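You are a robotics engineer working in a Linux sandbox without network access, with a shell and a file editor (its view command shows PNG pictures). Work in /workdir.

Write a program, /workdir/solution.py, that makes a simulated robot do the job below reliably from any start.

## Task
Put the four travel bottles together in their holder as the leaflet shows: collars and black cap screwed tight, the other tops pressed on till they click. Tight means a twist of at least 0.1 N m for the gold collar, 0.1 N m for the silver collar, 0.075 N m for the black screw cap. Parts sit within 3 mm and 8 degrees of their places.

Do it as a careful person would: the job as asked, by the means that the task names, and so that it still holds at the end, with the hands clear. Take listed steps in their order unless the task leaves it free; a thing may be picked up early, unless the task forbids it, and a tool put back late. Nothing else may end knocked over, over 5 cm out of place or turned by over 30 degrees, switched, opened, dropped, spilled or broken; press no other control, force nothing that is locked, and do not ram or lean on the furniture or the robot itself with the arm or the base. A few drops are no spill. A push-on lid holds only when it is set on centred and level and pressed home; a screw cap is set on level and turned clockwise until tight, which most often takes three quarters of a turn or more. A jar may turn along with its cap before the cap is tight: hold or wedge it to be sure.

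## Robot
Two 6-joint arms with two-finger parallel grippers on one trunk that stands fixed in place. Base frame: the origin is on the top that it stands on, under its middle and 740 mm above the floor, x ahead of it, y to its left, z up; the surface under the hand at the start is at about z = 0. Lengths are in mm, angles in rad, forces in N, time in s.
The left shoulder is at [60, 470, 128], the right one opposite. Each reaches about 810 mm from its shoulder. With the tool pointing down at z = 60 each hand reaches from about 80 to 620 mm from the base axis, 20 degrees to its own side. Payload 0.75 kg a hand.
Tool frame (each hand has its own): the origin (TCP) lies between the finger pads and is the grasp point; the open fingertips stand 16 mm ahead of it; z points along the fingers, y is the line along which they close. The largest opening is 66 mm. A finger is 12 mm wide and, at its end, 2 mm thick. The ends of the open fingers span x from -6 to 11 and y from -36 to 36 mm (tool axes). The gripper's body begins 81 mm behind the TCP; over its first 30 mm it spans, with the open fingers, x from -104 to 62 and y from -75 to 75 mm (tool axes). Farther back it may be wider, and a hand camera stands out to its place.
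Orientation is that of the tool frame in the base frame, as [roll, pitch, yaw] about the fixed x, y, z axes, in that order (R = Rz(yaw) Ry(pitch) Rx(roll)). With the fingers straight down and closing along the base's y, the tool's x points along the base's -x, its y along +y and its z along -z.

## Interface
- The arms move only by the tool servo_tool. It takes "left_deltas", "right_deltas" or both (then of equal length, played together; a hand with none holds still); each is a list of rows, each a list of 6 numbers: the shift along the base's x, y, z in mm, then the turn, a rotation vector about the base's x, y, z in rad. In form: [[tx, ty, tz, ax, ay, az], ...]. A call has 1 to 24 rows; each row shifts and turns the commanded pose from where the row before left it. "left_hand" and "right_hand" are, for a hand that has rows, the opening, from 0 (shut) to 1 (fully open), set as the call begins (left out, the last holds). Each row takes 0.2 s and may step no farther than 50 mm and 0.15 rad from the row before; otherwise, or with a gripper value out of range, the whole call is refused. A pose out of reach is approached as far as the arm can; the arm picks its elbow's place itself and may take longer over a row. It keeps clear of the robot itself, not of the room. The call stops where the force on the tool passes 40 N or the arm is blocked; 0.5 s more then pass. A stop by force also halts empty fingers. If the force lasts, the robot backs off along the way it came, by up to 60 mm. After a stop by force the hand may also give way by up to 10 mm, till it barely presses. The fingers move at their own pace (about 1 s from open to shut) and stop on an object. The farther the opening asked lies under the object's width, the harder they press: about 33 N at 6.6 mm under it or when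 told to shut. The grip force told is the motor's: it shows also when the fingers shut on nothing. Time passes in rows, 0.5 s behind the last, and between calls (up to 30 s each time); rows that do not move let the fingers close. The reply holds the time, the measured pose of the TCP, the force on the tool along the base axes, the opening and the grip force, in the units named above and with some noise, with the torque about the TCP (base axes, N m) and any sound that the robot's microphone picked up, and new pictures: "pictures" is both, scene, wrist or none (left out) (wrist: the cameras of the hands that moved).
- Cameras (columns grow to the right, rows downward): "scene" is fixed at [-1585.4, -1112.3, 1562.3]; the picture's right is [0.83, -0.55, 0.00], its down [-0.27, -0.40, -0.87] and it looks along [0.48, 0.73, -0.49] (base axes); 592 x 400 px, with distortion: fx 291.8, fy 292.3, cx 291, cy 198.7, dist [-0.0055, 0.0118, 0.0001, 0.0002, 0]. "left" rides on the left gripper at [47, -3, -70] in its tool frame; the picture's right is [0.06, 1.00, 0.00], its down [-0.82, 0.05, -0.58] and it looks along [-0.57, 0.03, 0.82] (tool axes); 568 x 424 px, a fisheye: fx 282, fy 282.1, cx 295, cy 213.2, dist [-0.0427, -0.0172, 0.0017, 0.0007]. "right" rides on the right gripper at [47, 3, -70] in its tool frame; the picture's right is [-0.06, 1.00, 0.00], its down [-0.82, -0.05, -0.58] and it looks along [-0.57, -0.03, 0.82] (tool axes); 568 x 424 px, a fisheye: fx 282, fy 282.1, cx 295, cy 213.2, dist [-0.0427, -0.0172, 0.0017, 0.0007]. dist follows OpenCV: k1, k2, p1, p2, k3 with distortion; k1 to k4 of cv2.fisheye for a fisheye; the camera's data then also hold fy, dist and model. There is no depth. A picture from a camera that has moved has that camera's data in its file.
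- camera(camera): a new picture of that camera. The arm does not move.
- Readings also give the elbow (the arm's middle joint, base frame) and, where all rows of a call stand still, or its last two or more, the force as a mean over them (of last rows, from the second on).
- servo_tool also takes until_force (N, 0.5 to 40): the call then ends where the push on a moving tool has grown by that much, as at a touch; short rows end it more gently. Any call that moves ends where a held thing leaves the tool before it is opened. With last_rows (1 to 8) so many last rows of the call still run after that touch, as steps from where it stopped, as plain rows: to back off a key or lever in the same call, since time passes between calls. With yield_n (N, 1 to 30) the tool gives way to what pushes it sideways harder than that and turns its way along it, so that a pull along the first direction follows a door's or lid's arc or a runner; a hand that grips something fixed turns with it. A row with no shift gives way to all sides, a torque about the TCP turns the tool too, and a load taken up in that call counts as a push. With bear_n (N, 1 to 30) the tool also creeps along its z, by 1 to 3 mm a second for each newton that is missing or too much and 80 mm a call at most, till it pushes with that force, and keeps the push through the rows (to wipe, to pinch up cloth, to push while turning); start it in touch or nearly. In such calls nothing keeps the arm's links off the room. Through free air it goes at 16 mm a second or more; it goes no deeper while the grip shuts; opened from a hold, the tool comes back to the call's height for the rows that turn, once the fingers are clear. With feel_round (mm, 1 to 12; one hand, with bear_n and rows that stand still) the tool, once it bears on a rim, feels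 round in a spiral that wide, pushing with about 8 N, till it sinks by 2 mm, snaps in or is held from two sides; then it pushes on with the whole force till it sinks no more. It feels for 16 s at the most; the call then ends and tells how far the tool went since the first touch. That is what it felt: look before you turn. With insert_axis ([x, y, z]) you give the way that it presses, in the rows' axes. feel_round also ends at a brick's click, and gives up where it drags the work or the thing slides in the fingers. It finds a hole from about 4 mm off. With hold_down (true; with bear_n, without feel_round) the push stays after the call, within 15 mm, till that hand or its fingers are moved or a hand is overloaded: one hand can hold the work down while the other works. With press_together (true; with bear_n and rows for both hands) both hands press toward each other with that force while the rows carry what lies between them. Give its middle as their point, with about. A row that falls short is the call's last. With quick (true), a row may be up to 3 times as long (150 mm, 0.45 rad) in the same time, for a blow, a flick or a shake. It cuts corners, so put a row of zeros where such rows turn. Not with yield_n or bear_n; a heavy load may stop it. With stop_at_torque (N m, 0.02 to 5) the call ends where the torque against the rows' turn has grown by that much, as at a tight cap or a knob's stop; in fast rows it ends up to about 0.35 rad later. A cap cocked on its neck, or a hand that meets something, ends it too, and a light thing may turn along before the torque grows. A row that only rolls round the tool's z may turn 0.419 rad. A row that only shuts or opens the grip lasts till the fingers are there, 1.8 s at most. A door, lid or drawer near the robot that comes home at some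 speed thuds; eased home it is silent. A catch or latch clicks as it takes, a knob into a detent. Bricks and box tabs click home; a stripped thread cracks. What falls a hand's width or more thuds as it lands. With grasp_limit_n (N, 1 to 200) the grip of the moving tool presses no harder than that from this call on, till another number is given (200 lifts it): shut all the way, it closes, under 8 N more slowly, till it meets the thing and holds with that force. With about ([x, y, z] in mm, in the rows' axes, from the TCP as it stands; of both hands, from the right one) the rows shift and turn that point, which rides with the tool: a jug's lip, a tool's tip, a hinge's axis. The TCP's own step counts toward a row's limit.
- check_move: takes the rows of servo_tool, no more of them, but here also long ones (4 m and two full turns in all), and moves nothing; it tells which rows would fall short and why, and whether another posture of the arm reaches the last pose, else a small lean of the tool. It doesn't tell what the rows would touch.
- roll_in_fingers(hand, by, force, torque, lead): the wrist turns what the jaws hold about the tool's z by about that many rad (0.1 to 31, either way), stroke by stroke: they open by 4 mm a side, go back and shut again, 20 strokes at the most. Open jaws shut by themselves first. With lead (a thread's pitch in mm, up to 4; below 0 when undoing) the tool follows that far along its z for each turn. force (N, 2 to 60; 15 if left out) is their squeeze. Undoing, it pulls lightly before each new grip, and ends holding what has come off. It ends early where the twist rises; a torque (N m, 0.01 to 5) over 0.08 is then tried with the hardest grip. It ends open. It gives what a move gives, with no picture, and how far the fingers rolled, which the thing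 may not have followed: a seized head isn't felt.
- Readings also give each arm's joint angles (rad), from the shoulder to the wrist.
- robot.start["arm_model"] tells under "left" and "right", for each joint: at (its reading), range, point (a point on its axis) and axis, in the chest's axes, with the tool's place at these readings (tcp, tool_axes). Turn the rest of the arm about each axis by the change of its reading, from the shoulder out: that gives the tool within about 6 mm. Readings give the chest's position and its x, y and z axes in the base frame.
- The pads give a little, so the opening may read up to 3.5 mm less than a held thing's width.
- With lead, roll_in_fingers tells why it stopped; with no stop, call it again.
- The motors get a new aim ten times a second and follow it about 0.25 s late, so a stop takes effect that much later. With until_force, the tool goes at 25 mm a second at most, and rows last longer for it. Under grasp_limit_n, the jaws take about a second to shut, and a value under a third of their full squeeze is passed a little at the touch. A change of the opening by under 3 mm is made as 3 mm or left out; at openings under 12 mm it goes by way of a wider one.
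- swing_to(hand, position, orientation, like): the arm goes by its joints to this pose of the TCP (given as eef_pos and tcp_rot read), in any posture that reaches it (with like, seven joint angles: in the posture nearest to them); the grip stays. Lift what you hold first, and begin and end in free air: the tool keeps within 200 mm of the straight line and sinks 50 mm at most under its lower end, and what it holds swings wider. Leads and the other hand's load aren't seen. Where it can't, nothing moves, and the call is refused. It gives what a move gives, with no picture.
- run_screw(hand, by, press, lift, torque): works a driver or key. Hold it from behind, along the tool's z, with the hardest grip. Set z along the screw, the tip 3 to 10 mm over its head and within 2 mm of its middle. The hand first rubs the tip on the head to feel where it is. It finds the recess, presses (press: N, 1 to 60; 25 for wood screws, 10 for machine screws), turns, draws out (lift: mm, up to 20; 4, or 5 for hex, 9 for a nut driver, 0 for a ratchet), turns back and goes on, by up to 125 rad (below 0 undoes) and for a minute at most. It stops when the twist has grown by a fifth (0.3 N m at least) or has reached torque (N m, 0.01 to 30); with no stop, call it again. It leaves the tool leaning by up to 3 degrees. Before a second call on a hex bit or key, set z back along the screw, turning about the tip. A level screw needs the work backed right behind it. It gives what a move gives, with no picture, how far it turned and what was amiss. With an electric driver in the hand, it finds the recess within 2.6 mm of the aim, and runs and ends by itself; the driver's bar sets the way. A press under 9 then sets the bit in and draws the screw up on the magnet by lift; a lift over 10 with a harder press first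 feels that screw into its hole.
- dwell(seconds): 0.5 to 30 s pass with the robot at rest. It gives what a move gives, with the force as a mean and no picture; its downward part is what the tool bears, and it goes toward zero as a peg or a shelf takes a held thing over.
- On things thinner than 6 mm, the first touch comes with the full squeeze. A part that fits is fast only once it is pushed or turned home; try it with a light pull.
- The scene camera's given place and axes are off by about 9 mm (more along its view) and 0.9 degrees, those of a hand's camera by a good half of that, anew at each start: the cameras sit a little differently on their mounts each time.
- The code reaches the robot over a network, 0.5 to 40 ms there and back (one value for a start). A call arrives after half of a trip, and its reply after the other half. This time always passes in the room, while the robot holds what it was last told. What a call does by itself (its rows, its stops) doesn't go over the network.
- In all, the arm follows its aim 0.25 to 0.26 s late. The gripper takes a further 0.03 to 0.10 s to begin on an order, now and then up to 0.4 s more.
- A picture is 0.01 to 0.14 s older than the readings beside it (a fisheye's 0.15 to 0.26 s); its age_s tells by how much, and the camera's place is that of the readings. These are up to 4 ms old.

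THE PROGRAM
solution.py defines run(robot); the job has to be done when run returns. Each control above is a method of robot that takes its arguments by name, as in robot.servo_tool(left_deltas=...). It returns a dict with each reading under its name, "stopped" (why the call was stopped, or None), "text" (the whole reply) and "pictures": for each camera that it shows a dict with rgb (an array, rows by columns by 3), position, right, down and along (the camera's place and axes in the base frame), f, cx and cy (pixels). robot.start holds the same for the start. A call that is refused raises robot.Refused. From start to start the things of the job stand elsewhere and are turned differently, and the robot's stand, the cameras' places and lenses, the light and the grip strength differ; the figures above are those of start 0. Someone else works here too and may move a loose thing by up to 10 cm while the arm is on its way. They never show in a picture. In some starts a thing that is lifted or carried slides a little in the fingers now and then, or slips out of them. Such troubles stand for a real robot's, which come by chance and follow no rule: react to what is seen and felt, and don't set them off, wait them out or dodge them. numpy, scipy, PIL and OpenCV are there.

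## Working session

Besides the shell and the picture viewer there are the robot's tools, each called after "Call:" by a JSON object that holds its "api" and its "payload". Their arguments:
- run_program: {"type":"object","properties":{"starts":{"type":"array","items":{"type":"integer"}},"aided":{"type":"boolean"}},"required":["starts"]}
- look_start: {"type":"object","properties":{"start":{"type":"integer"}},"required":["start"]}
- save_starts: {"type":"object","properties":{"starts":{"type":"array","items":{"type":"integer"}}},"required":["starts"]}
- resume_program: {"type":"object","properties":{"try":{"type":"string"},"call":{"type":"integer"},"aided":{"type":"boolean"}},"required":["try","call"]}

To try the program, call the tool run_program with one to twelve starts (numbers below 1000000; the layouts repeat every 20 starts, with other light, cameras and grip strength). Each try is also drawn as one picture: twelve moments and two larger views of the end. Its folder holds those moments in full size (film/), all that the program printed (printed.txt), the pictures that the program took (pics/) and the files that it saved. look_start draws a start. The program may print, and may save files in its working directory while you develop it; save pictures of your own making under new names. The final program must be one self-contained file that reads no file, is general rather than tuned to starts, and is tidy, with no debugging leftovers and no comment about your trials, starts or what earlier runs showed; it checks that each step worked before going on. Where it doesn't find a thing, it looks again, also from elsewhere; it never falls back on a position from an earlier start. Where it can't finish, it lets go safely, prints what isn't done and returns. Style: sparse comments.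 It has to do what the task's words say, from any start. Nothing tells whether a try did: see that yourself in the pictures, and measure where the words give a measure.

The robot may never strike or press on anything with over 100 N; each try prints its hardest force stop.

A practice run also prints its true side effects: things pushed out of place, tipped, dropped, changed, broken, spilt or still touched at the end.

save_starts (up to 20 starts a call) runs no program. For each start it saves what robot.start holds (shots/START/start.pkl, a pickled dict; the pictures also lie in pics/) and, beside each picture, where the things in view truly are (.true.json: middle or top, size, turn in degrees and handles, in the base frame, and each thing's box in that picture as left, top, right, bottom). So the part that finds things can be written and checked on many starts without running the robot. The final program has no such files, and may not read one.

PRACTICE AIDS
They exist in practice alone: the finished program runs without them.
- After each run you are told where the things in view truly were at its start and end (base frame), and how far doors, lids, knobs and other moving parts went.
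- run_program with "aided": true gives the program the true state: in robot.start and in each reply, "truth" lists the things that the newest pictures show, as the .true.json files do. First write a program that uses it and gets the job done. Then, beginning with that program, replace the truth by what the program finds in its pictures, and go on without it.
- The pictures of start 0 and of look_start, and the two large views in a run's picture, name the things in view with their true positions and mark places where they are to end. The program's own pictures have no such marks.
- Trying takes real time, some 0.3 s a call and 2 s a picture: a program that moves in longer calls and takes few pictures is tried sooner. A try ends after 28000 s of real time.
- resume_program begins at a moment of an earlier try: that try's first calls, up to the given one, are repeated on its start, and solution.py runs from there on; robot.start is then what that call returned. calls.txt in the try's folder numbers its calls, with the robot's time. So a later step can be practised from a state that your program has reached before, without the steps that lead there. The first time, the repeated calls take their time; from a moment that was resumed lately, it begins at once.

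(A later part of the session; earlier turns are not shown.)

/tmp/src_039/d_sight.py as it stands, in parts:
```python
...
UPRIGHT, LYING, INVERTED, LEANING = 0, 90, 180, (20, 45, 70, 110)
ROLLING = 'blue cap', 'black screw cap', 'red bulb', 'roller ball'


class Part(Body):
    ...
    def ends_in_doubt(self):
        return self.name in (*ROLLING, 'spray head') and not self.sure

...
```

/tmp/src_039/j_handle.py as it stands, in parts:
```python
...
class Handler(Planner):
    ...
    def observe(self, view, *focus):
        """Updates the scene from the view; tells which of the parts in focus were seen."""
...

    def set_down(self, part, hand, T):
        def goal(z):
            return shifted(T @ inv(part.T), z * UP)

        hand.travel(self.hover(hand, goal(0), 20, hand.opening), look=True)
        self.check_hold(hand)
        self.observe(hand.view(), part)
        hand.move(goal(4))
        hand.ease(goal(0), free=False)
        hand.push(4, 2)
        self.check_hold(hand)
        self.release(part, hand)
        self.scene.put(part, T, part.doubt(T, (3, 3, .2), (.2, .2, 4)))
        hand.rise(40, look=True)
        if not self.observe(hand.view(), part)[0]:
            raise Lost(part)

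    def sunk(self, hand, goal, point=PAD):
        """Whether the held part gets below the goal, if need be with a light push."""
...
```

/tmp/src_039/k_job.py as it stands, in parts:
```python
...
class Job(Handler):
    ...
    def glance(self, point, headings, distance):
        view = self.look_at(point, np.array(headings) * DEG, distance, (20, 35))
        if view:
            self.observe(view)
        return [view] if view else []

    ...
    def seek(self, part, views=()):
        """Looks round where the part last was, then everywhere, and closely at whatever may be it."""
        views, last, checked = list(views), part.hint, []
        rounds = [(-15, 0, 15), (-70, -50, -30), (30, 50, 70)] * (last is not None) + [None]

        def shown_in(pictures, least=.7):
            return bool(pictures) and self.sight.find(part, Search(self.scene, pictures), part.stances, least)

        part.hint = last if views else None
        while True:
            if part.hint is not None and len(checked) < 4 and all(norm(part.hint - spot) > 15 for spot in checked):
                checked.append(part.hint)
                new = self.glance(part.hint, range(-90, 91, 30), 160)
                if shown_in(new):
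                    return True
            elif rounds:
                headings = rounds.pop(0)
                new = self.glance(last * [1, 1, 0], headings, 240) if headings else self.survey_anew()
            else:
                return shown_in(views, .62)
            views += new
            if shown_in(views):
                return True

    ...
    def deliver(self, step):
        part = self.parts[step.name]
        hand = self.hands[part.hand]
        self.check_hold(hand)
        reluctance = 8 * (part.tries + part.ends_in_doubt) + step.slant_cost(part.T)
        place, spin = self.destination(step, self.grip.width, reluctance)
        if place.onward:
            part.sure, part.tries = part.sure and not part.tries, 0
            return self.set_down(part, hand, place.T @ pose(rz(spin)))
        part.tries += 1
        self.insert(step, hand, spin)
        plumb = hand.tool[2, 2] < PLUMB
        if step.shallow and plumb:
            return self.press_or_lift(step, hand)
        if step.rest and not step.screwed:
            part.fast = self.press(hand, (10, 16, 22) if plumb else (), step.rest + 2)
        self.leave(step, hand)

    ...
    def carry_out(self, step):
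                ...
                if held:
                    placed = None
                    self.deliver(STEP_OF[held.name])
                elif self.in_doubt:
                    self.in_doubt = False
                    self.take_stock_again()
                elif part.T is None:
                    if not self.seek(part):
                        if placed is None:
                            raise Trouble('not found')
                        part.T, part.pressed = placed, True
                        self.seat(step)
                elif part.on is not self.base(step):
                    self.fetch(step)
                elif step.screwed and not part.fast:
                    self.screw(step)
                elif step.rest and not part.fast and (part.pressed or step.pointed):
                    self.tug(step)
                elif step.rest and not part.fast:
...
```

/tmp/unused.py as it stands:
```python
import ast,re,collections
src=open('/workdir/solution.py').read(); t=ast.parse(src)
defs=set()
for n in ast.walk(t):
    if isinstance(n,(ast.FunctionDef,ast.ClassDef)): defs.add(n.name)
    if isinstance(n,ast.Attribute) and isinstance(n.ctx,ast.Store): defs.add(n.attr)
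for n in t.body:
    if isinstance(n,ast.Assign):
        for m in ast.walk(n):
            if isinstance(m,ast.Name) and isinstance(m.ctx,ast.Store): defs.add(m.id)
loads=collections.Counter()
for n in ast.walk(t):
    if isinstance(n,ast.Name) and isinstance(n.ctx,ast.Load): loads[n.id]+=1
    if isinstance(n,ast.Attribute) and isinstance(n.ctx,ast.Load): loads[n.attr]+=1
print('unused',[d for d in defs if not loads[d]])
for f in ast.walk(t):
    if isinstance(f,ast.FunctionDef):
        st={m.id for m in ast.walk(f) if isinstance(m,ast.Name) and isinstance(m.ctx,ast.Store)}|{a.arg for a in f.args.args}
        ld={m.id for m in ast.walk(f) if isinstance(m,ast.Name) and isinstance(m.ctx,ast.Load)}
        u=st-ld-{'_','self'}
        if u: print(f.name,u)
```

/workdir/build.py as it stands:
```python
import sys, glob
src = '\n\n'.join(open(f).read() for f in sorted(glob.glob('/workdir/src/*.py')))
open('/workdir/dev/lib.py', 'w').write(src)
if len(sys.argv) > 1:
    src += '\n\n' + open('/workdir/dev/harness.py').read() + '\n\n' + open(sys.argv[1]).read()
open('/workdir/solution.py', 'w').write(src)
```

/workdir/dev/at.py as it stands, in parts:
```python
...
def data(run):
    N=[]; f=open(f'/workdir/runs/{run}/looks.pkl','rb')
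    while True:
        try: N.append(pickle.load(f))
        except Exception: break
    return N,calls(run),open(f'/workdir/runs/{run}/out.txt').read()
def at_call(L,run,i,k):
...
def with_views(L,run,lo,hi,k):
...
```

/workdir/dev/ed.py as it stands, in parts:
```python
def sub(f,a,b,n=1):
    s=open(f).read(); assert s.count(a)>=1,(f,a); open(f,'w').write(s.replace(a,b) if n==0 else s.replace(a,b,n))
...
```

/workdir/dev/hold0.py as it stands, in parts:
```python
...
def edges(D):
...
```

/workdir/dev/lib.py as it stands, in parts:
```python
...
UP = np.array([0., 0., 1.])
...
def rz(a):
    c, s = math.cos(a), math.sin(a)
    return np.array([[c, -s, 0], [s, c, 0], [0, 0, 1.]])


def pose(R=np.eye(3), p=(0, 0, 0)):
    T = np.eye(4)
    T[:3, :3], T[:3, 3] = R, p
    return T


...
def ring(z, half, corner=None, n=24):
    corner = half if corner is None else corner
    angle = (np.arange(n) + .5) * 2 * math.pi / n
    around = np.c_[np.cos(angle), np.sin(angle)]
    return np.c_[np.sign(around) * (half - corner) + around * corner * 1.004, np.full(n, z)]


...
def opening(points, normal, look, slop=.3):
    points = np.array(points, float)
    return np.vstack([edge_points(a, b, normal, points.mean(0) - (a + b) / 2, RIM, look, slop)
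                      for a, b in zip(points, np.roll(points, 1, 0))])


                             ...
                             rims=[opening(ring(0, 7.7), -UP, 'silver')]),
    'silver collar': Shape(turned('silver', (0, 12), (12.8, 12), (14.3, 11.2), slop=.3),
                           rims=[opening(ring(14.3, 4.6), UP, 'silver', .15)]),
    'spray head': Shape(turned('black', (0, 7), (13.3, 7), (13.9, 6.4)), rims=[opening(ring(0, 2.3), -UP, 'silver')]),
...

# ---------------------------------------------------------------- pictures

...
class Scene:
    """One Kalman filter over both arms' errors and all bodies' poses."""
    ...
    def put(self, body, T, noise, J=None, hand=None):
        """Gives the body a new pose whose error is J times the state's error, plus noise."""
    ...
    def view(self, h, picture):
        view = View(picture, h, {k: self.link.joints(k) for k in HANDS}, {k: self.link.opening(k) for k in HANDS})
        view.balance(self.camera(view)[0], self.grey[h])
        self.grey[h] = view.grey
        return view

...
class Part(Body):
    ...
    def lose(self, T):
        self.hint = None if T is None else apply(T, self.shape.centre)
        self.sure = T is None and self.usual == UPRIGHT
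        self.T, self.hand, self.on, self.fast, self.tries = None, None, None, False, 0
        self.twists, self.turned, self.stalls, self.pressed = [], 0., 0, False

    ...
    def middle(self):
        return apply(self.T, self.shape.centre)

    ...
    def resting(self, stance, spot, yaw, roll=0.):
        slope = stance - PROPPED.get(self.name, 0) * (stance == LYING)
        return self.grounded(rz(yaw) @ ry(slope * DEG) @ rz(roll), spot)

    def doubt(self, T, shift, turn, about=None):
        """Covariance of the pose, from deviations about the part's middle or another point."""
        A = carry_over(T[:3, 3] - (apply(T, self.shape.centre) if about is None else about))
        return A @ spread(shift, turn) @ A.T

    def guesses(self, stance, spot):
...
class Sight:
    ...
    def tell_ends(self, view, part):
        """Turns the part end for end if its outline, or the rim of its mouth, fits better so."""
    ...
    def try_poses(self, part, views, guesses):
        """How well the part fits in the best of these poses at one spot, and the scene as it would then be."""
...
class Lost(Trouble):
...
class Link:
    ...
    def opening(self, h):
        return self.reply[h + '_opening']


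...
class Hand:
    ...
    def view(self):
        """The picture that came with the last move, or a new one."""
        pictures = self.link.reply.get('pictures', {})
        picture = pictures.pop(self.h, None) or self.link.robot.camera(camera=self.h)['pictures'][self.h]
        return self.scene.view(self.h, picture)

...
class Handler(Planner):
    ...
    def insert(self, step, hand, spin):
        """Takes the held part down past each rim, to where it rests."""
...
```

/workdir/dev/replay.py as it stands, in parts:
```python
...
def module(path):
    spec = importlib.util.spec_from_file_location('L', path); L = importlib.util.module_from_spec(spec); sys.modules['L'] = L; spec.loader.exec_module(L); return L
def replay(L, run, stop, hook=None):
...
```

View /tmp/t.png

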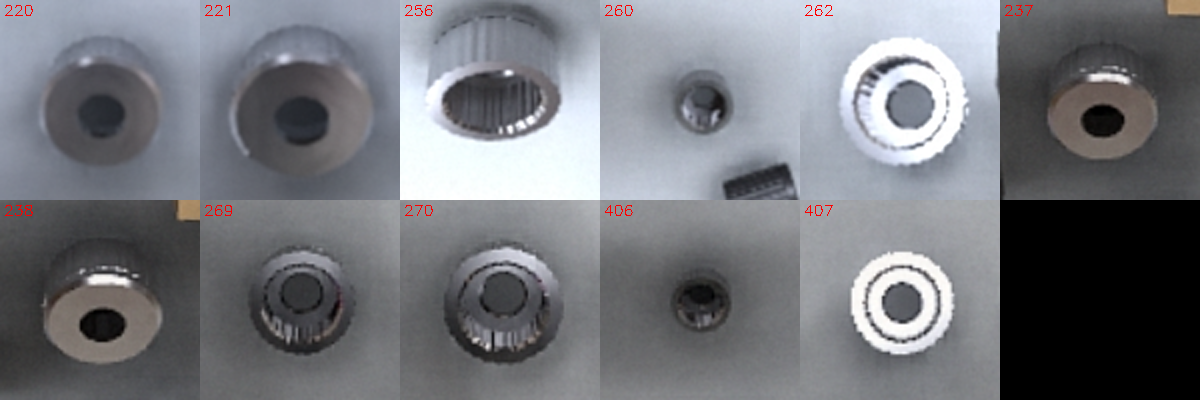

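```bash
cd /workdir && python - <<'E'
import sys; sys.path.insert(0,'dev')
from ed import *
sub('src/b_things.py',"UP, 'silver', .15)]),","UP, 'silver', .15), opening(ring(0, 8.9), -UP, 'silver')]),")
E
python build.py dev/m_tumble.py; cat > /tmp/h2.py <<'E'
import sys; sys.path.insert(0,'/workdir/dev')
from at import *
import numpy as np, cv2, os
L=module('/workdir/dev/lib.py')
def test(run,i,xy=None):
    job,V=with_views(L,run,i,i,2); p=job.parts['silver collar']
    if xy is not None:
        if p.T is not None: xy=p.middle[:2]
        T=p.resting(0,np.array(xy),0.); job.scene.put(p,T,p.doubt(T,(2,2,.2),.2))
    if not V or p.T is None or p.hand: return None
    v=V[0]; sc=[]; f0=L.Scene.fit
    def fit(s,*a):
        r=f0(s,*a); rim=p.shape.edges[r.rows,13]==L.RIM if r.count else np.zeros(0,bool); sc.append('%.2f/%d/%.2f'%(r.quality,rim.sum(),r.found[rim].mean() if rim.any() else -1)); return r
    L.Scene.fit=fit; a=p.T[:3,2].copy(); job.sight.tell_ends(v,p); L.Scene.fit=f0
    return bool(a@p.T[:3,2]<0),sc[:2]
for i in (256,260,262): print(i,test('039_start270',i,(128,-190)))
for i in (269,270,406,407): print(i,test('039_start271',i,(167,18)))
R=[]
for d in sorted(glob.glob('/workdir/runs/03[579]_*')):
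    run=os.path.basename(d); m=re.search(r'\[(\d+) \d+s\] silver collar take',open(d+'/out.txt').read())
    if not m: continue
    i=int(m.group(1)); C=data(run)[1]; ids=[k for k in range(i+1,i+8) if C[k][2].get('pictures')][:1]
    R.append(test(run,ids[0]))
print(len(R),[r for r in R if r[0]]); print(' | '.join(' '.join(r[1]) for r in R))
for run,lo,hi in (('039_start270',230,253),('039_start271',246,268),('039_start272',251,273),('039_start277',233,256)):
    job,V=with_views(L,run,lo,hi,2); p=job.parts['silver collar']; m=at_call(L,run,hi+3,2).parts['silver collar'].middle; p.lose(None)
    print(run,[round(job.sight.try_poses(p,V,list(p.guesses(s,m[:2])))[0],2) for s in (0,90,180,110,45)])
E
python /tmp/h2.py | sed 's/np.float64//g'
```

```text
256 (True, ['0.55/24/0.19', '0.78/48/0.76'])
260 (True, ['0.78/23/0.39', '0.72/44/0.45'])
262 (True, ['0.66/24/0.16', '0.80/48/0.70'])
269 (True, ['0.60/24/0.21', '0.76/48/0.70'])
270 (True, ['0.69/24/0.31', '0.72/48/0.52'])
406 (True, ['0.69/24/0.39', '0.82/45/0.68'])
407 (False, ['0.94/24/0.86', '0.92/48/0.87'])
31 []
0.91/24/0.99 0.53/48/0.08 | 0.92/24/0.99 0.55/48/0.16 | 0.87/24/0.92 0.50/48/0.15 | 0.88/24/0.99 0.50/48/0.04 | 0.86/24/0.94 0.49/48/0.32 | 0.82/24/0.82 0.46/48/0.30 | 0.86/24/0.99 0.48/48/0.02 | 0.84/24/0.88 0.49/48/0.36 | 0.01/24/0.00 0.01/48/0.00 | 0.89/24/0.99 0.50/48/0.02 | 0.90/24/0.99 0.42/48/0.00 | 0.79/24/0.93 0.45/48/0.18 | 0.88/24/0.97 0.53/48/0.10 | 0.85/24/0.89 0.49/48/0.28 | 0.83/24/0.93 0.42/48/0.27 | 0.81/24/0.97 0.35/48/0.23 | 0.79/24/0.87 0.45/48/0.35 | 0.86/24/0.94 0.47/48/0.27 | 0.81/24/0.89 0.48/48/0.29 | 0.88/24/0.97 0.46/48/0.10 | 0.96/24/0.98 0.48/48/0.00 | 0.90/24/0.97 0.49/48/0.07 | 0.85/24/0.94 0.41/48/0.23 | 0.88/24/0.99 0.50/48/0.05 | 0.75/24/0.89 0.40/48/0.30 | 0.37/24/0.00 0.30/48/0.00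 | 0.88/24/0.95 0.54/48/0.36 | 0.83/24/0.93 0.48/48/0.32 | 0.81/24/0.82 0.44/48/0.28 | 0.84/24/0.99 0.47/48/0.04 | 0.97/24/0.98 0.49/48/0.00
039_start270 [(0.72), (0.68), (0.73), (0.72), (0.72)]
039_start271 [(0.8), (0.7), (0.8), (0.71), (0.81)]
039_start272 [(0.86), (0.64), (0.56), (0.62), (0.82)]
039_start277 [(0.91), (0.58), (0.57), (0.62), (0.87)]
```

```bash
cd /workdir && python - <<'E'
import sys; sys.path.insert(0,'dev')
from ed import *
f='src/d_sight.py'
sub(f,"""'red bulb', 'roller ball'
""","""'red bulb', 'roller ball'
ENDS_ALIKE = *ROLLING, 'spray head', 'silver collar'
""")
sub(f,"self.name in (*ROLLING, 'spray head') and","self.name in ENDS_ALIKE and")
f='src/k_job.py'
sub(f,'''        if place.onward:
            part.sure, part.tries = part.sure and not part.tries, 0
            return self.set_down(part, hand, place.T @ pose(rz(spin)))
''','''        if place.onward:
            return self.set_down(part, hand, place.T @ pose(rz(spin)))
''')
sub('src/j_handle.py','''        if not self.observe(hand.view(), part)[0]:
            raise Lost(part)

    def sunk''','''        if part.tries and part.name in ENDS_ALIKE or not self.observe(hand.view(), part)[0]:
            raise Lost(part)
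        part.tries = 0

    def sunk''')
sub('src/j_handle.py','''    def set_down(self, part, hand, T):
''','''    def set_down(self, part, hand, T):
        """A part that wouldn't fit may lie otherwise than was thought, so it has to be found afresh."""
''')
sub(f,'''                new = self.glance(part.hint, range(-90, 91, 30), 160)
''','''                new = self.glance(part.hint, (-90, -60, -30), 160) + self.glance(part.hint, (10, 40, 70, 100), 160)
''')
sub(f,'''                        if placed is None:
''','''                        if placed is None:
                            troubles += 2
''')
E
sed -n 22,70p src/h_desk.py
```

```text
class Desk:
    """Both hands. Only one works at a time, while the other is parked."""

    def __init__(self, robot):
        self.link = Link(robot)
        self.sight = Sight(self.link)
        self.scene, self.parts = self.sight.scene, self.sight.parts
        self.room = Room(self.scene)
        self.hands = {h: Hand(self.link, h, self.sight, self.room) for h in HANDS}
        self.active = 'left'

    def use(self, h):
        if h != self.active:
            self.hands[self.active].travel(station(self.active, *PARKED), STROKE)
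            self.active = h
        return self.hands[h]

    def survey(self, stations, change=0):
        """A picture from each station with each hand, drawn back where the station has no room."""
        views = []
        for h in (OTHER[self.active], self.active):
            hand = self.use(h)
            for x, *rest in np.add(stations, CHANGES[change % len(CHANGES)]):
                postures = [station(h, x - back, *rest) for back in (0, 40, 80, 120)]
                q = next((q for q in postures if slack(q) > 0 and hand.gap_at(q, STROKE) > 5), None)
                if q is not None:
                    hand.travel(q, STROKE, look=True)
                    views.append(hand.view())
        return views

    def look_at(self, point, headings, distance=130., slopes=(35, 50, 20)):
        """Takes a camera that far from the point, looking along one of the headings; None if neither can get there."""
        best = 9., None, None
        for h, heading, (k, slope), aside in itertools.product(HANDS, headings, enumerate(slopes), (0, -20, 20)):
            hand, sightline = self.hands[h], tool_axes(heading, slope * DEG)[:, 2]
            R = tool_axes(heading + aside * DEG, (slope - 25) * DEG)
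            tool = pose(R, point - distance * sightline - R @ self.scene.mount(h)[:3, 3])
            q = ik(h, tool)
            if slack(q) > .05 and base_gap(q) > 20:
                cost = strain(q) + hand.qualms(q) + .4 * k + .015 * abs(aside) + .7 * (h != self.active)
                q = self.scene.joints_for(h, tool) if cost < best[0] else None
                if q is not None and hand.gap_at(q, STROKE) > 12:
                    best = cost, h, q
        if best[1]:
            hand = self.use(best[1])
            hand.travel(best[2], STROKE, look=True)
            return hand.view()
```

```bash
cd /workdir && grep -n "ENDS_ALIKE\|troubles += \|self.glance(" src/*.py && python build.py && awk 'length>120' src/*.py; python /tmp/unused.py; ls runs | tail -3
```

```text
src/d_sight.py:4:ENDS_ALIKE = *ROLLING, 'spray head', 'silver collar'
src/d_sight.py:34:        return self.name in ENDS_ALIKE and not self.sure
src/j_handle.py:133:        if part.tries and part.name in ENDS_ALIKE or not self.observe(hand.view(), part)[0]:
src/k_job.py:43:                new = self.glance(part.hint, (-90, -60, -30), 160) + self.glance(part.hint, (10, 40, 70, 100), 160)
src/k_job.py:48:                new = self.glance(last * [1, 1, 0], headings, 240) if headings else self.survey_anew()
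src/k_job.py:228:                            troubles += 2
src/k_job.py:246:                troubles += 1
unused []
039_start274
039_start275
039_start277
```

```bash
cd /workdir && python build.py dev/m_job.py && rm -rf /tmp/src_040 && cp -r src /tmp/src_040 && cd /tmp/w/start260 && python - <<'E' 2>&1 | tail -5
import sys; sys.path.insert(0,'/workdir/dev')
from replay import *
replay(module('/workdir/solution.py'),'038_start260',45)
E
tail -3 out.txt; cat /workdir/dev/ov.sh; df -h /workdir | tail -1
```

```text
[26 76s] spray bottle take left 15 [423 -9 z-0 tilt0] (425 -16 z0 yaw166 tilt0)
[42 112s]   left  [-0.2 -0.8 -0. ] (290 9 z8 yaw180 tilt0) None
[42 112s] dropper bottle take right 0 [233 19 z-0 tilt0] (235 13 z0 yaw124 tilt0)
for d in runs/$1_*; do echo "== $d $(tail -2 $d/out.txt | tr '\n' ' ' | cut -c1-100)"; grep -E "TROUBLE|FAILED|STOP|MOVED|straighten|found|restock|STALE|STOCK|tug|Error|Stopped|INJECT|thud|crack" $d/out.txt | grep -v perfume | sed -E 's/ M\[[^]]*\]//; s/ [0-9]+s\]/]/; s/ +/ /g' | cut -c1-150 | head -${2:-14}; done
/dev/vda        252G   11G   71G  14% /
```

Call:
{"api": "run_program", "payload": {"starts": [276,278,279,281,282,283,284,285,286,287,288,289], "aided": true}}

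```text
start 276: the program ran to its end; ended at 869 s after 515 calls; force stops 0; side effects: none; picture: runs/040_start276/film.png
truly, at the start (base frame, mm): spray bottle middle [268.0, 239.0, 37.0], turned -104.0 degrees; dropper bottle middle [208.0, -10.0, 34.0], turned -152.0 degrees; roller bottle middle [254.0, 63.0, 37.0], turned -173.0 degrees; dabber bottle middle [406.0, 99.0, 27.0], turned -62.0 degrees; spray pump middle [350.0, -353.0, 51.0], turned -90.0 degrees; pipette middle [350.0, -398.0, 49.0], turned -90.0 degrees; gold collar middle [147.0, -103.0, 7.0], turned 171.0 degrees; spray head middle [215.0, -497.0, 7.0], turned 103.0 degrees; blue cap middle [200.0, -271.0, 17.0], turned 180.0 degrees; silver collar middle [233.0, 156.0, 7.0], turned 17.0 degrees; red bulb middle [401.0, -55.0, 9.0], turned -106.0 degrees; roller ball middle [262.0, -370.0, 7.0], turned 94.0 degrees; black screw cap middle [380.0, -2.0, 11.0], turned -62.0 degrees; glass stopper middle [350.0, -488.0, 64.0], turned -90.0 degrees; bottle leaflet middle [605.0, -50.0, 133.0], turned -91.0 degrees
truly, at the end (base frame, mm): spray bottle middle [290.0, -41.0, 45.0], turned -90.0 degrees; dropper bottle middle [290.0, -105.0, 42.0], turned 180.0 degrees; roller bottle middle [290.0, -163.0, 45.0], turned 179.0 degrees; dabber bottle middle [290.0, -221.0, 35.0], turned -90.0 degrees; spray pump middle [290.0, -40.0, 63.0], turned -61.0 degrees; gold collar middle [290.0, -41.0, 80.0], turned -27.0 degrees; spray head middle [290.0, -40.0, 106.0], turned 169.0 degrees; blue cap middle [290.0, -41.0, 98.0], turned 159.0 degrees; silver collar middle [290.0, -105.0, 74.0], turned 52.0 degrees; red bulb middle [290.0, -106.0, 98.0], turned 155.0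 degrees; black screw cap middle [290.0, -163.0, 87.0], turned -61.0 degrees; glass stopper middle [290.0, -221.0, 56.0], turned -29.0 degrees

start 278: the program ran to its end; ended at 954 s after 546 calls; force stops 0; side effects: none; picture: runs/040_start278/film.png
truly, at the start (base frame, mm): spray bottle middle [216.0, 223.0, 37.0], turned 34.0 degrees; dropper bottle middle [354.0, 323.0, 34.0], turned -166.0 degrees; roller bottle middle [282.0, -130.0, 37.0], turned 114.0 degrees; dabber bottle middle [57.0, 147.0, 27.0], turned 131.0 degrees; spray pump middle [250.0, -253.0, 51.0], turned -90.0 degrees; pipette middle [250.0, -298.0, 49.0], turned -90.0 degrees; gold collar middle [272.0, -496.0, 7.0], turned 171.0 degrees; spray head middle [89.0, -59.0, 7.0], turned 21.0 degrees; blue cap middle [11.0, -305.0, 17.0], turned 129.0 degrees; silver collar middle [277.0, -43.0, 7.0], turned -140.0 degrees; red bulb middle [241.0, 80.0, 9.0], turned -7.0 degrees; roller ball middle [339.0, -114.0, 7.0], turned -140.0 degrees; black screw cap middle [106.0, -288.0, 11.0], turned 50.0 degrees; glass stopper middle [250.0, -388.0, 64.0], turned -90.0 degrees; perfume box middle [570.0, -440.0, 63.0], turned -89.0 degrees; perfume box middle [570.0, -518.0, 63.0], turned -92.0 degrees
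truly, at the end (base frame, mm): spray bottle middle [191.0, 59.0, 45.0], turned 0.0 degrees; dropper bottle middle [190.0, -5.0, 42.0], turned 180.0 degrees; roller bottle middle [190.0, -63.0, 45.0], turned 89.0 degrees; dabber bottle middle [190.0, -121.0, 35.0], turned 90.0 degrees; spray pump middle [190.0, 60.0, 63.0], turned -53.0 degrees; gold collar middle [191.0, 59.0, 80.0], turned 94.0 degrees; spray head middle [190.0, 60.0, 106.0], turned 82.0 degrees; blue cap middle [191.0, 59.0, 98.0], turned -1.0 degrees; silver collar middle [190.0, -5.0, 74.0], turned 50.0 degrees; red bulb middle [190.0, -5.0, 98.0], turned 113.0 degrees; glass stopper middle [190.0, -121.0, 56.0], turned -61.0 degrees; perfume box middle [570.0, -440.0, 63.0], turned -89.0 degrees; perfume box middle [570.0, -518.0, 63.0], turned -92.0 degrees; perfume box middle [570.0, -596.0, 55.0], turned -88.0 degrees

start 279: the program ran to its end; ended at 949 s after 526 calls; force stops 0; side effects: none; picture: runs/040_start279/film.png
truly, at the start (base frame, mm): spray bottle middle [360.0, 330.0, 37.0], turned -144.0 degrees; dropper bottle middle [274.0, 301.0, 34.0], turned -149.0 degrees; spray pump middle [300.0, -203.0, 51.0], turned -90.0 degrees; pipette middle [300.0, -248.0, 49.0], turned -90.0 degrees; gold collar middle [469.0, -317.0, 7.0], turned 173.0 degrees; spray head middle [166.0, -291.0, 7.0], turned 137.0 degrees; blue cap middle [179.0, -55.0, 17.0], turned 102.0 degrees; silver collar middle [401.0, -62.0, 7.0], turned -34.0 degrees; roller ball middle [303.0, 48.0, 7.0], turned -29.0 degrees; black screw cap middle [193.0, -162.0, 11.0], turned 147.0 degrees; glass stopper middle [300.0, -338.0, 64.0], turned -90.0 degrees; bottle leaflet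 middle [556.0, -71.0, 133.0], turned -90.0 degrees; perfume box middle [620.0, -390.0, 63.0], turned -89.0 degrees
truly, at the end (base frame, mm): spray bottle middle [240.0, 110.0, 45.0], turned 180.0 degrees; dropper bottle middle [240.0, 45.0, 42.0], turned 180.0 degrees; roller bottle middle [240.0, -13.0, 45.0], turned -91.0 degrees; dabber bottle middle [240.0, -70.0, 35.0], turned -2.0 degrees; blue cap middle [240.0, 110.0, 98.0], turned 2.0 degrees; silver collar middle [240.0, 45.0, 74.0], turned 142.0 degrees; black screw cap middle [240.0, -13.0, 87.0], turned -34.0 degrees; glass stopper middle [240.0, -70.0, 56.0], turned -33.0 degrees; perfume box middle [620.0, -468.0, 63.0], turned -92.0 degrees; perfume box middle [620.0, -546.0, 55.0], turned -88.0 degrees; perfume box middle [620.0, -390.0, 63.0], turned -89.0 degrees

start 281: the program ran to its end; ended at 1000 s after 549 calls; force stops 0; side effects: none; picture: runs/040_start281/film.png
truly, at the start (base frame, mm): spray bottle middle [237.0, 236.0, 37.0], turned 9.0 degrees; dropper bottle middle [324.0, 422.0, 34.0], turned 172.0 degrees; dabber bottle middle [144.0, -2.0, 27.0], turned 150.0 degrees; spray pump middle [350.0, -153.0, 51.0], turned -90.0 degrees; pipette middle [350.0, -198.0, 49.0], turned -90.0 degrees; gold collar middle [129.0, 94.0, 7.0], turned -98.0 degrees; spray head middle [65.0, -132.0, 7.0], turned -83.0 degrees; blue cap middle [359.0, 56.0, 17.0], turned -77.0 degrees; silver collar middle [436.0, -53.0, 7.0], turned -11.0 degrees; red bulb middle [295.0, 356.0, 9.0], turned 115.0 degrees; roller ball middle [259.0, -166.0, 7.0], turned 84.0 degrees; black screw cap middle [125.0, -336.0, 11.0], turned -167.0 degrees; glass stopper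 middle [350.0, -288.0, 64.0], turned -90.0 degrees; bottle leaflet middle [603.0, -15.0, 133.0], turned -89.0 degrees; perfume box middle [670.0, -340.0, 63.0], turned -89.0 degrees
truly, at the end (base frame, mm): spray bottle middle [291.0, 160.0, 45.0], turned 0.0 degrees; dropper bottle middle [290.0, 95.0, 42.0], turned 90.0 degrees; roller bottle middle [290.0, 37.0, 45.0], turned -1.0 degrees; dabber bottle middle [290.0, -20.0, 35.0], turned 180.0 degrees; blue cap middle [291.0, 160.0, 98.0], turned -163.0 degrees; silver collar middle [290.0, 95.0, 74.0], turned 136.0 degrees; red bulb middle [289.0, 95.0, 98.0], turned -151.0 degrees; black screw cap middle [290.0, 37.0, 87.0], turned -16.0 degrees; glass stopper middle [290.0, -20.0, 56.0], turned -60.0 degrees

start 282: the program ran to its end; ended at 1019 s after 575 calls; force stops 0; side effects: none; picture: runs/040_start282/film.png
truly, at the start (base frame, mm): spray bottle middle [124.0, 193.0, 37.0], turned 160.0 degrees; dropper bottle middle [123.0, -6.0, 34.0], turned 22.0 degrees; roller bottle middle [375.0, 295.0, 37.0], turned 6.0 degrees; dabber bottle middle [279.0, 296.0, 27.0], turned 120.0 degrees; spray pump middle [300.0, -203.0, 51.0], turned -90.0 degrees; pipette middle [300.0, -248.0, 49.0], turned -90.0 degrees; gold collar middle [227.0, -419.0, 7.0], turned 127.0 degrees; spray head middle [265.0, -333.0, 7.0], turned -33.0 degrees; blue cap middle [176.0, -305.0, 17.0], turned -57.0 degrees; silver collar middle [373.0, 25.0, 7.0], turned 80.0 degrees; red bulb middle [368.0, 104.0, 9.0], turned -15.0 degrees; roller ball middle [173.0, -77.0, 7.0], turned -85.0 degrees; black screw cap middle [403.0, -162.0, 11.0], turned -134.0 degrees; glass stopper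 middle [300.0, -338.0, 64.0], turned -90.0 degrees; bottle leaflet middle [540.0, 95.0, 133.0], turned -93.0 degrees; perfume box middle [620.0, -390.0, 63.0], turned -89.0 degrees
truly, at the end (base frame, mm): spray bottle middle [240.0, 110.0, 45.0], turned -180.0 degrees; dropper bottle middle [240.0, 45.0, 42.0], turned 0.0 degrees; dabber bottle middle [240.0, -70.0, 35.0], turned 90.0 degrees; blue cap middle [240.0, 110.0, 98.0], turned -177.0 degrees; perfume box middle [620.0, -468.0, 63.0], turned -92.0 degrees; perfume box middle [620.0, -546.0, 55.0], turned -88.0 degrees; perfume box middle [620.0, -390.0, 63.0], turned -89.0 degrees

start 283: the program ran to its end; ended at 949 s after 555 calls; force stops 0; side effects: none; picture: runs/040_start283/film.png
truly, at the start (base frame, mm): spray bottle middle [343.0, 204.0, 37.0], turned 26.0 degrees; dropper bottle middle [235.0, -44.0, 34.0], turned -22.0 degrees; roller bottle middle [508.0, 406.0, 37.0], turned 130.0 degrees; dabber bottle middle [97.0, 148.0, 27.0], turned 44.0 degrees; spray pump middle [350.0, -153.0, 51.0], turned -90.0 degrees; pipette middle [350.0, -198.0, 49.0], turned -90.0 degrees; gold collar middle [448.0, -223.0, 7.0], turned 179.0 degrees; spray head middle [439.0, -22.0, 7.0], turned 18.0 degrees; blue cap middle [240.0, -188.0, 17.0], turned 11.0 degrees; silver collar middle [378.0, 37.0, 7.0], turned 57.0 degrees; red bulb middle [442.0, 397.0, 9.0], turned -149.0 degrees; roller ball middle [414.0, -235.0, 7.0], turned 40.0 degrees; black screw cap middle [382.0, 104.0, 11.0], turned 154.0 degrees; glass stopper middle [350.0, -288.0, 64.0], turned -90.0 degrees; bottle leaflet middle [587.0, 50.0, 133.0], turned -95.0 degrees
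truly, at the end (base frame, mm): spray bottle middle [290.0, 160.0, 45.0], turned 0.0 degrees; dropper bottle middle [290.0, 95.0, 42.0], turned -1.0 degrees; roller bottle middle [290.0, 37.0, 45.0], turned 89.0 degrees; dabber bottle middle [290.0, -21.0, 35.0], turned 90.0 degrees; blue cap middle [290.0, 160.0, 98.0], turned -147.0 degrees; silver collar middle [290.0, 95.0, 74.0], turned -143.0 degrees; black screw cap middle [290.0, 37.0, 87.0], turned -150.0 degrees; glass stopper middle [290.0, -21.0, 56.0], turned -60.0 degrees

start 284: the program ran to its end; ended at 1048 s after 600 calls; force stops 0; side effects: none; picture: runs/040_start284/film.png
truly, at the start (base frame, mm): spray bottle middle [427.0, 373.0, 37.0], turned 100.0 degrees; dropper bottle middle [392.0, 34.0, 34.0], turned 173.0 degrees; roller bottle middle [237.0, 369.0, 37.0], turned -156.0 degrees; dabber bottle middle [244.0, 248.0, 27.0], turned 168.0 degrees; spray pump middle [350.0, -153.0, 51.0], turned -90.0 degrees; pipette middle [350.0, -198.0, 49.0], turned -90.0 degrees; gold collar middle [169.0, 28.0, 7.0], turned 47.0 degrees; spray head middle [528.0, -217.0, 7.0], turned 150.0 degrees; blue cap middle [450.0, -90.0, 17.0], turned -35.0 degrees; silver collar middle [340.0, -42.0, 7.0], turned 28.0 degrees; red bulb middle [409.0, 452.0, 9.0], turned -78.0 degrees; roller ball middle [217.0, -39.0, 7.0], turned 52.0 degrees; black screw cap middle [276.0, -333.0, 11.0], turned -73.0 degrees; glass stopper middle [350.0, -288.0, 64.0], turned -90.0 degrees; bottle leaflet middle [599.0, 70.0, 133.0], turned -90.0 degrees
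truly, at the end (base frame, mm): spray bottle middle [290.0, 159.0, 45.0], turned 90.0 degrees; dropper bottle middle [290.0, 95.0, 42.0], turned -180.0 degrees; roller bottle middle [290.0, 37.0, 45.0], turned 179.0 degrees; dabber bottle middle [290.0, -20.0, 35.0], turned -180.0 degrees; blue cap middle [290.0, 159.0, 98.0], turned 10.0 degrees; silver collar middle [290.0, 95.0, 74.0], turned 80.0 degrees; red bulb middle [290.0, 95.0, 98.0], turned 6.0 degrees; black screw cap middle [290.0, 37.0, 87.0], turned 161.0 degrees; glass stopper middle [290.0, -20.0, 56.0], turned -61.0 degrees

start 285: the program ran to its end; ended at 574 s after 285 calls; force stops 4, the hardest at 45 N; side effects: none; picture: runs/040_start285/film.png
truly, at the start (base frame, mm): spray bottle middle [395.0, 60.0, 37.0], turned -126.0 degrees; dropper bottle middle [187.0, 201.0, 34.0], turned 22.0 degrees; roller bottle middle [149.0, 330.0, 37.0], turned 144.0 degrees; dabber bottle middle [193.0, 26.0, 27.0], turned -110.0 degrees; spray pump middle [350.0, -253.0, 51.0], turned -90.0 degrees; pipette middle [350.0, -298.0, 49.0], turned -90.0 degrees; gold collar middle [170.0, -27.0, 7.0], turned 89.0 degrees; spray head middle [177.0, -143.0, 7.0], turned -149.0 degrees; blue cap middle [369.0, -156.0, 17.0], turned 167.0 degrees; silver collar middle [306.0, 243.0, 7.0], turned -10.0 degrees; red bulb middle [247.0, 181.0, 9.0], turned -49.0 degrees; roller ball middle [247.0, -352.0, 7.0], turned -45.0 degrees; black screw cap middle [496.0, -345.0, 11.0], turned -32.0 degrees; glass stopper middle [350.0, -388.0, 64.0], turned -90.0 degrees; bottle leaflet middle [573.0, -69.0, 133.0], turned -87.0 degrees
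truly, at the end (base frame, mm): spray bottle middle [290.0, 60.0, 45.0], turned 180.0 degrees; dropper bottle middle [289.0, -5.0, 42.0], turned 0.0 degrees; roller bottle middle [291.0, -64.0, 45.0], turned 0.0 degrees; dabber bottle middle [290.0, -121.0, 35.0], turned 90.0 degrees; spray pump middle [289.0, 60.0, 63.0], turned 12.0 degrees; pipette middle [290.0, -3.0, 55.0], turned -150.0 degrees; gold collar middle [170.0, -27.0, 7.0], turned 89.0 degrees; spray head middle [177.0, -143.0, 7.0], turned -149.0 degrees; blue cap middle [369.0, -156.0, 17.0], turned 167.0 degrees; silver collar middle [306.0, 243.0, 7.0], turned -10.0 degrees; red bulb middle [247.0, 181.0, 9.0], turned -49.0 degrees; roller ball middle [240.0, -360.0, 7.0], turned -135.0 degrees; black screw cap middle [496.0, -345.0, 11.0], turned -32.0 degrees; glass stopper middle [350.0, -388.0, 64.0], turned -90.0 degrees

start 286: the program ran to its end; ended at 942 s after 537 calls; force stops 0; side effects: none; picture: runs/040_start286/film.png
truly, at the start (base frame, mm): spray bottle middle [265.0, 157.0, 37.0], turned -113.0 degrees; dropper bottle middle [86.0, 183.0, 34.0], turned 123.0 degrees; roller bottle middle [304.0, -22.0, 37.0], turned 84.0 degrees; dabber bottle middle [301.0, 44.0, 27.0], turned -1.0 degrees; spray pump middle [300.0, -303.0, 51.0], turned -90.0 degrees; pipette middle [300.0, -348.0, 49.0], turned -90.0 degrees; gold collar middle [344.0, -226.0, 7.0], turned -143.0 degrees; spray head middle [292.0, -94.0, 7.0], turned -52.0 degrees; blue cap middle [167.0, -215.0, 17.0], turned 140.0 degrees; silver collar middle [311.0, 229.0, 7.0], turned 138.0 degrees; red bulb middle [355.0, -67.0, 9.0], turned -129.0 degrees; roller ball middle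 [174.0, -274.0, 7.0], turned 47.0 degrees; black screw cap middle [157.0, -10.0, 11.0], turned -95.0 degrees; glass stopper middle [300.0, -438.0, 64.0], turned -90.0 degrees; bottle leaflet middle [518.0, 14.0, 133.0], turned -86.0 degrees
truly, at the end (base frame, mm): spray bottle middle [240.0, 10.0, 45.0], turned -89.0 degrees; dropper bottle middle [239.0, -55.0, 42.0], turned -180.0 degrees; roller bottle middle [240.0, -113.0, 45.0], turned 89.0 degrees; dabber bottle middle [240.0, -170.0, 35.0], turned 0.0 degrees; spray pump middle [240.0, 10.0, 63.0], turned -89.0 degrees; gold collar middle [240.0, 10.0, 80.0], turned 54.0 degrees; spray head middle [240.0, 10.0, 106.0], turned -65.0 degrees; blue cap middle [240.0, 10.0, 98.0], turned -32.0 degrees; silver collar middle [239.0, -55.0, 74.0], turned -60.0 degrees; red bulb middle [239.0, -55.0, 98.0], turned 41.0 degrees; black screw cap middle [240.0, -113.0, 87.0], turned 142.0 degrees; glass stopper middle [240.0, -170.0, 56.0], turned -14.0 degrees; perfume box middle [620.0, -490.0, 63.0], turned -89.0 degrees; perfume box middle [620.0, -568.0, 63.0], turned -92.0 degrees

start 287: the program ran to its end; ended at 992 s after 574 calls; force stops 0; side effects: none; picture: runs/040_start287/film.png
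truly, at the start (base frame, mm): spray bottle middle [295.0, 356.0, 37.0], turned 131.0 degrees; dropper bottle middle [353.0, 4.0, 34.0], turned -24.0 degrees; roller bottle middle [179.0, 307.0, 37.0], turned -55.0 degrees; dabber bottle middle [239.0, -101.0, 27.0], turned 12.0 degrees; spray pump middle [350.0, -253.0, 51.0], turned -90.0 degrees; pipette middle [350.0, -298.0, 49.0], turned -90.0 degrees; gold collar middle [225.0, -354.0, 7.0], turned 102.0 degrees; spray head middle [392.0, -303.0, 7.0], turned -63.0 degrees; blue cap middle [387.0, -195.0, 17.0], turned 100.0 degrees; silver collar middle [178.0, -95.0, 7.0], turned 170.0 degrees; red bulb middle [239.0, 102.0, 9.0], turned 158.0 degrees; roller ball middle [406.0, -94.0, 7.0], turned -123.0 degrees; black screw cap middle [239.0, -43.0, 11.0], turned 84.0 degrees; glass stopper middle [350.0, -388.0, 64.0], turned -90.0 degrees; bottle leaflet middle [575.0, 5.0, 133.0], turned -83.0 degrees
truly, at the end (base frame, mm): spray bottle middle [290.0, 60.0, 45.0], turned 90.0 degrees; dropper bottle middle [290.0, -6.0, 42.0], turned 0.0 degrees; roller bottle middle [290.0, -63.0, 45.0], turned -91.0 degrees; dabber bottle middle [290.0, -120.0, 35.0], turned 0.0 degrees; blue cap middle [290.0, 60.0, 98.0], turned 76.0 degrees; silver collar middle [290.0, -6.0, 74.0], turned -3.0 degrees; red bulb middle [290.0, -6.0, 98.0], turned 12.0 degrees; black screw cap middle [290.0, -63.0, 87.0], turned -14.0 degrees; glass stopper middle [290.0, -120.0, 56.0], turned -45.0 degrees

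start 288: the program ran to its end; ended at 878 s after 507 calls; force stops 0; side effects: none; picture: runs/040_start288/film.png
truly, at the start (base frame, mm): spray bottle middle [199.0, 188.0, 37.0], turned -68.0 degrees; dropper bottle middle [181.0, 358.0, 34.0], turned -105.0 degrees; roller bottle middle [237.0, 64.0, 37.0], turned -87.0 degrees; dabber bottle middle [376.0, 214.0, 27.0], turned 151.0 degrees; spray pump middle [350.0, -253.0, 51.0], turned -90.0 degrees; pipette middle [350.0, -298.0, 49.0], turned -90.0 degrees; gold collar middle [355.0, 44.0, 7.0], turned 55.0 degrees; spray head middle [220.0, -126.0, 7.0], turned -124.0 degrees; blue cap middle [259.0, -253.0, 17.0], turned 12.0 degrees; silver collar middle [421.0, 311.0, 7.0], turned 65.0 degrees; red bulb middle [317.0, 166.0, 9.0], turned 34.0 degrees; roller ball middle [222.0, -102.0, 7.0], turned 180.0 degrees; black screw cap middle [183.0, -405.0, 11.0], turned 60.0 degrees; glass stopper middle [350.0, -388.0, 64.0], turned -90.0 degrees; bottle leaflet middle [523.0, -36.0, 133.0], turned -91.0 degrees
truly, at the end (base frame, mm): spray bottle middle [290.0, 60.0, 45.0], turned -90.0 degrees; dropper bottle middle [290.0, -5.0, 42.0], turned -90.0 degrees; roller bottle middle [290.0, -63.0, 45.0], turned -91.0 degrees; dabber bottle middle [289.0, -120.0, 35.0], turned 179.0 degrees; gold collar middle [290.0, 60.0, 80.0], turned 170.0 degrees; blue cap middle [290.0, 60.0, 98.0], turned -173.0 degrees; silver collar middle [290.0, -5.0, 74.0], turned -147.0 degrees; red bulb middle [290.0, -6.0, 98.0], turned 33.0 degrees; black screw cap middle [290.0, -63.0, 87.0], turned 147.0 degrees; glass stopper middle [289.0, -120.0, 56.0], turned -46.0 degrees

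start 289: the program ran to its end; ended at 1003 s after 547 calls; force stops 0; side effects: none; picture: runs/040_start289/film.png
truly, at the start (base frame, mm): spray bottle middle [264.0, 329.0, 37.0], turned -110.0 degrees; dropper bottle middle [364.0, 298.0, 34.0], turned -175.0 degrees; roller bottle middle [413.0, 318.0, 37.0], turned 10.0 degrees; dabber bottle middle [342.0, 232.0, 27.0], turned -107.0 degrees; spray pump middle [350.0, -153.0, 51.0], turned -90.0 degrees; pipette middle [350.0, -198.0, 49.0], turned -90.0 degrees; blue cap middle [369.0, 51.0, 17.0], turned -127.0 degrees; silver collar middle [419.0, 130.0, 7.0], turned -37.0 degrees; red bulb middle [212.0, 227.0, 9.0], turned 33.0 degrees; roller ball middle [441.0, 23.0, 7.0], turned -140.0 degrees; black screw cap middle [277.0, -231.0, 11.0], turned -104.0 degrees; glass stopper middle [350.0, -288.0, 64.0], turned -90.0 degrees; bottle leaflet middle [580.0, 50.0, 133.0], turned -94.0 degrees
truly, at the end (base frame, mm): spray bottle middle [290.0, 160.0, 45.0], turned -90.0 degrees; dropper bottle middle [290.0, 95.0, 42.0], turned 179.0 degrees; roller bottle middle [290.0, 37.0, 45.0], turned -1.0 degrees; dabber bottle middle [290.0, -20.0, 35.0], turned -90.0 degrees; blue cap middle [290.0, 160.0, 98.0], turned 11.0 degrees; black screw cap middle [290.0, 37.0, 87.0], turned 136.0 degrees; glass stopper middle [290.0, -20.0, 56.0], turned -60.0 degrees
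```

```bash
cd /workdir; bash dev/ov.sh 040 5 | cut -c1-140; echo; sed -n '/pipette take/,$p' runs/040_start285/out.txt | grep -v "^    \|^  File\|^Trace" | sed -E 's/ M\[[^]]*\]//; s/ [0-9]+s\]/]/; s/\(the readings.*//' | cut -c1-150 | tail -60
```

```text
== runs/040_start276 [514 865s] ALL DONE cpu 40.76895523 
== runs/040_start278 [545 949s] ALL DONE cpu 62.516688905 
== runs/040_start279 [525 946s] ALL DONE cpu 58.86962695 
 MOVED 240 silver collar [401.0, -62.0, 7.0] [345.0, -21.0, 7.0] -34.0 -35.0 0
[241] TROUBLE Lost('not where it was') F[1 1 4] op 41.8 0N
[243] found silver collar 0.82 [343 -22 z-0 tilt0] (345 -21 z0 yaw-35 tilt0)
== runs/040_start281 [548 997s] ALL DONE cpu 53.813178176 
 MOVED 125 roller ball [259.0, -166.0, 7.0] [254.0, -166.0, 7.0] 84.0 174.0 90
== runs/040_start282 [574 1016s] ALL DONE cpu 61.146767013 
 MOVED 263 silver collar [373.0, 25.0, 7.0] [302.0, 94.0, 7.0] 80.0 82.0 0
[264] TROUBLE Lost('not where it was') F[ 0 -1 4] op 42.4 0N
[266] found silver collar 0.79 [299 90 z-0 tilt0] (302 94 z0 yaw82 tilt0)
== runs/040_start283 [554 946s] ALL DONE cpu 50.680383137 
== runs/040_start284 [599 1044s] ALL DONE cpu 50.365241166000004 
 STOP 79 servo_tool stopped in row 10 (left hand): the held thing left the tool; the commanded pose is now the measured one
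[79] TROUBLE Blocked('stopped on the way') F[ 4 -9 4] op 0.0 22N
[105] restock [] [466 179 z16 tilt90] 0.91 (465 176 z0 yaw52 tilt90)
== runs/040_start285 Stopped (missed). Not in place: roller ball, glass stopper, gold collar, silver collar, black screw 
[87] TROUBLE Trouble('missed') F[ 0 0 -5] op 34.0 0N
[94] TROUBLE Trouble('missed') F[-1 0 -5] op 34.0 0N
[106] TROUBLE Trouble('missed') F[ 0 0 -6] op 34.0 0N
[136] TROUBLE Trouble('missed') F[-1 0 -5] op 30.0 0N
[144] TROUBLE Trouble('missed') F[ 1 1 -4] op 30.2 0N
== runs/040_start286 [536 937s] ALL DONE cpu 55.373397483 
== runs/040_start287 [573 988s] ALL DONE cpu 61.813510714 
== runs/040_start288 [506 874s] ALL DONE cpu 46.158573376999996 
== runs/040_start289 [546 999s] ALL DONE cpu 87.530523727 
 MOVED 250 silver collar [419.0, 130.0, 7.0] [415.0, 205.0, 7.0] -37.0 -33.0 0
[251] TROUBLE Lost('not where it was') F[1 0 3] op 41.4 0N
[259] found silver collar 0.84 [410 207 z-0 tilt0] (415 205 z0 yaw-33 tilt0)

[180] pipette take right 0 [358 -294 z13 tilt1] (350 -298 z12 yaw-90 tilt0)
[186] TROUBLE Trouble('missed') F[-1  0 -5] op 26.6 0N
[187] pipette take right 0 [357 -294 z13 tilt1] (350 -298 z12 yaw-90 tilt0)
[194] TROUBLE Trouble('missed') F[-1  1 -6] op 26.6 0N
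[195] pipette take right 0 [357 -294 z13 tilt0] (350 -298 z12 yaw-90 tilt0)
[202] TROUBLE Trouble('missed') F[ 0  0 -5] op 26.6 0N
[203] pipette take right 0 [357 -294 z13 tilt1] (350 -298 z12 yaw-90 tilt0)
[211]     in hand off [0.2 3.  5.3] 1deg [293 -2 z93 tilt1] (289 -5 z90 yaw-150 tilt2)
[212]     in hand off [-0.1  3.1  5.9] 1deg [294 -1 z77 tilt1] (290 -4 z75 yaw-150 tilt2)
[219]   left  [0.1 0.2 1.1] (290 -3 z18 yaw-150 tilt0) (289 -5 z8 yaw0 tilt0)
[219]   end? [ 0.7  -0.72 -0.  ]
[220]   end: [ 0.71 -0.71 -0.  ]
[220] roller ball take right 90 [254 -349 z7 tilt90] (247 -352 z0 yaw-45 tilt90)
[228] TROUBLE Trouble('missed') F[ 1 -1 -6] op 32.1 0N
[229] roller ball take right -90 [254 -350 z7 tilt90] (247 -352 z0 yaw-45 tilt90)
[238] TROUBLE Trouble('missed') F[ 0 -1 -6] op 32.1 0N
[239] roller ball take right 60 [253 -353 z7 tilt90] (247 -352 z0 yaw-45 tilt90)
[247] TROUBLE Trouble('missed') F[-1  0 -6] op 32.1 0N
[248] roller ball take right -110 [255 -349 z7 tilt90] (247 -352 z0 yaw-45 tilt90)
   STOP 252 servo_tool stopped in row 4 (right hand): the force on the tool passed its limit at 45 N 
[254] TROUBLE Trouble('missed') F[-2 -1 -7] op 32.1 0N
[255] roller ball take right 110 [254 -353 z6 tilt90] (247 -352 z0 yaw-45 tilt90)
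   STOP 259 servo_tool stopped in row 5 (right hand): the force on the tool passed its limit at 40 N 
[261] TROUBLE Trouble('missed') F[ 0 -1 -5] op 32.1 0N
[262] roller ball take right ('ends', 1) [257 -350 z6 tilt90] (247 -352 z0 yaw-45 tilt90)
   STOP 265 servo_tool stopped in row 4 (right hand): the force on the tool passed its limit at 40 N 
[267] TROUBLE Trouble('missed') F[-1  1 -6] op 40.0 0N
[268] roller ball take right -75 [254 -348 z6 tilt90] (247 -352 z0 yaw-45 tilt90)
   STOP 271 servo_tool stopped in row 4 (right hand): the force on the tool passed its limit at 44 N 
   MOVED 273 roller ball [247.0, -352.0, 7.0] [240.0, -360.0, 7.0] -45.0 -135.0 90
[273] TROUBLE Trouble('missed') F[ 1 -2 -5] op 22.0 0N
[274] roller ball take right -125 [252 -350 z6 tilt90] (240 -360 z0 yaw-135 tilt90)
[275] TROUBLE Trouble('not as it was') F[2 1 3] op 33.0 0N
[276] roller ball take right 60 [247 -361 z6 tilt90] (240 -360 z0 yaw-135 tilt90)
[283] TROUBLE Trouble('missed') F[ 2 -1 -3] op 32.1 0N
[284] FAILED roller ball
<run_path>.Trouble: missed
Stopped (missed). Not in place: roller ball, glass stopper, gold collar, silver collar, black screw cap, spray head, red bulb, blue cap
cpu 51.216805087000004
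```

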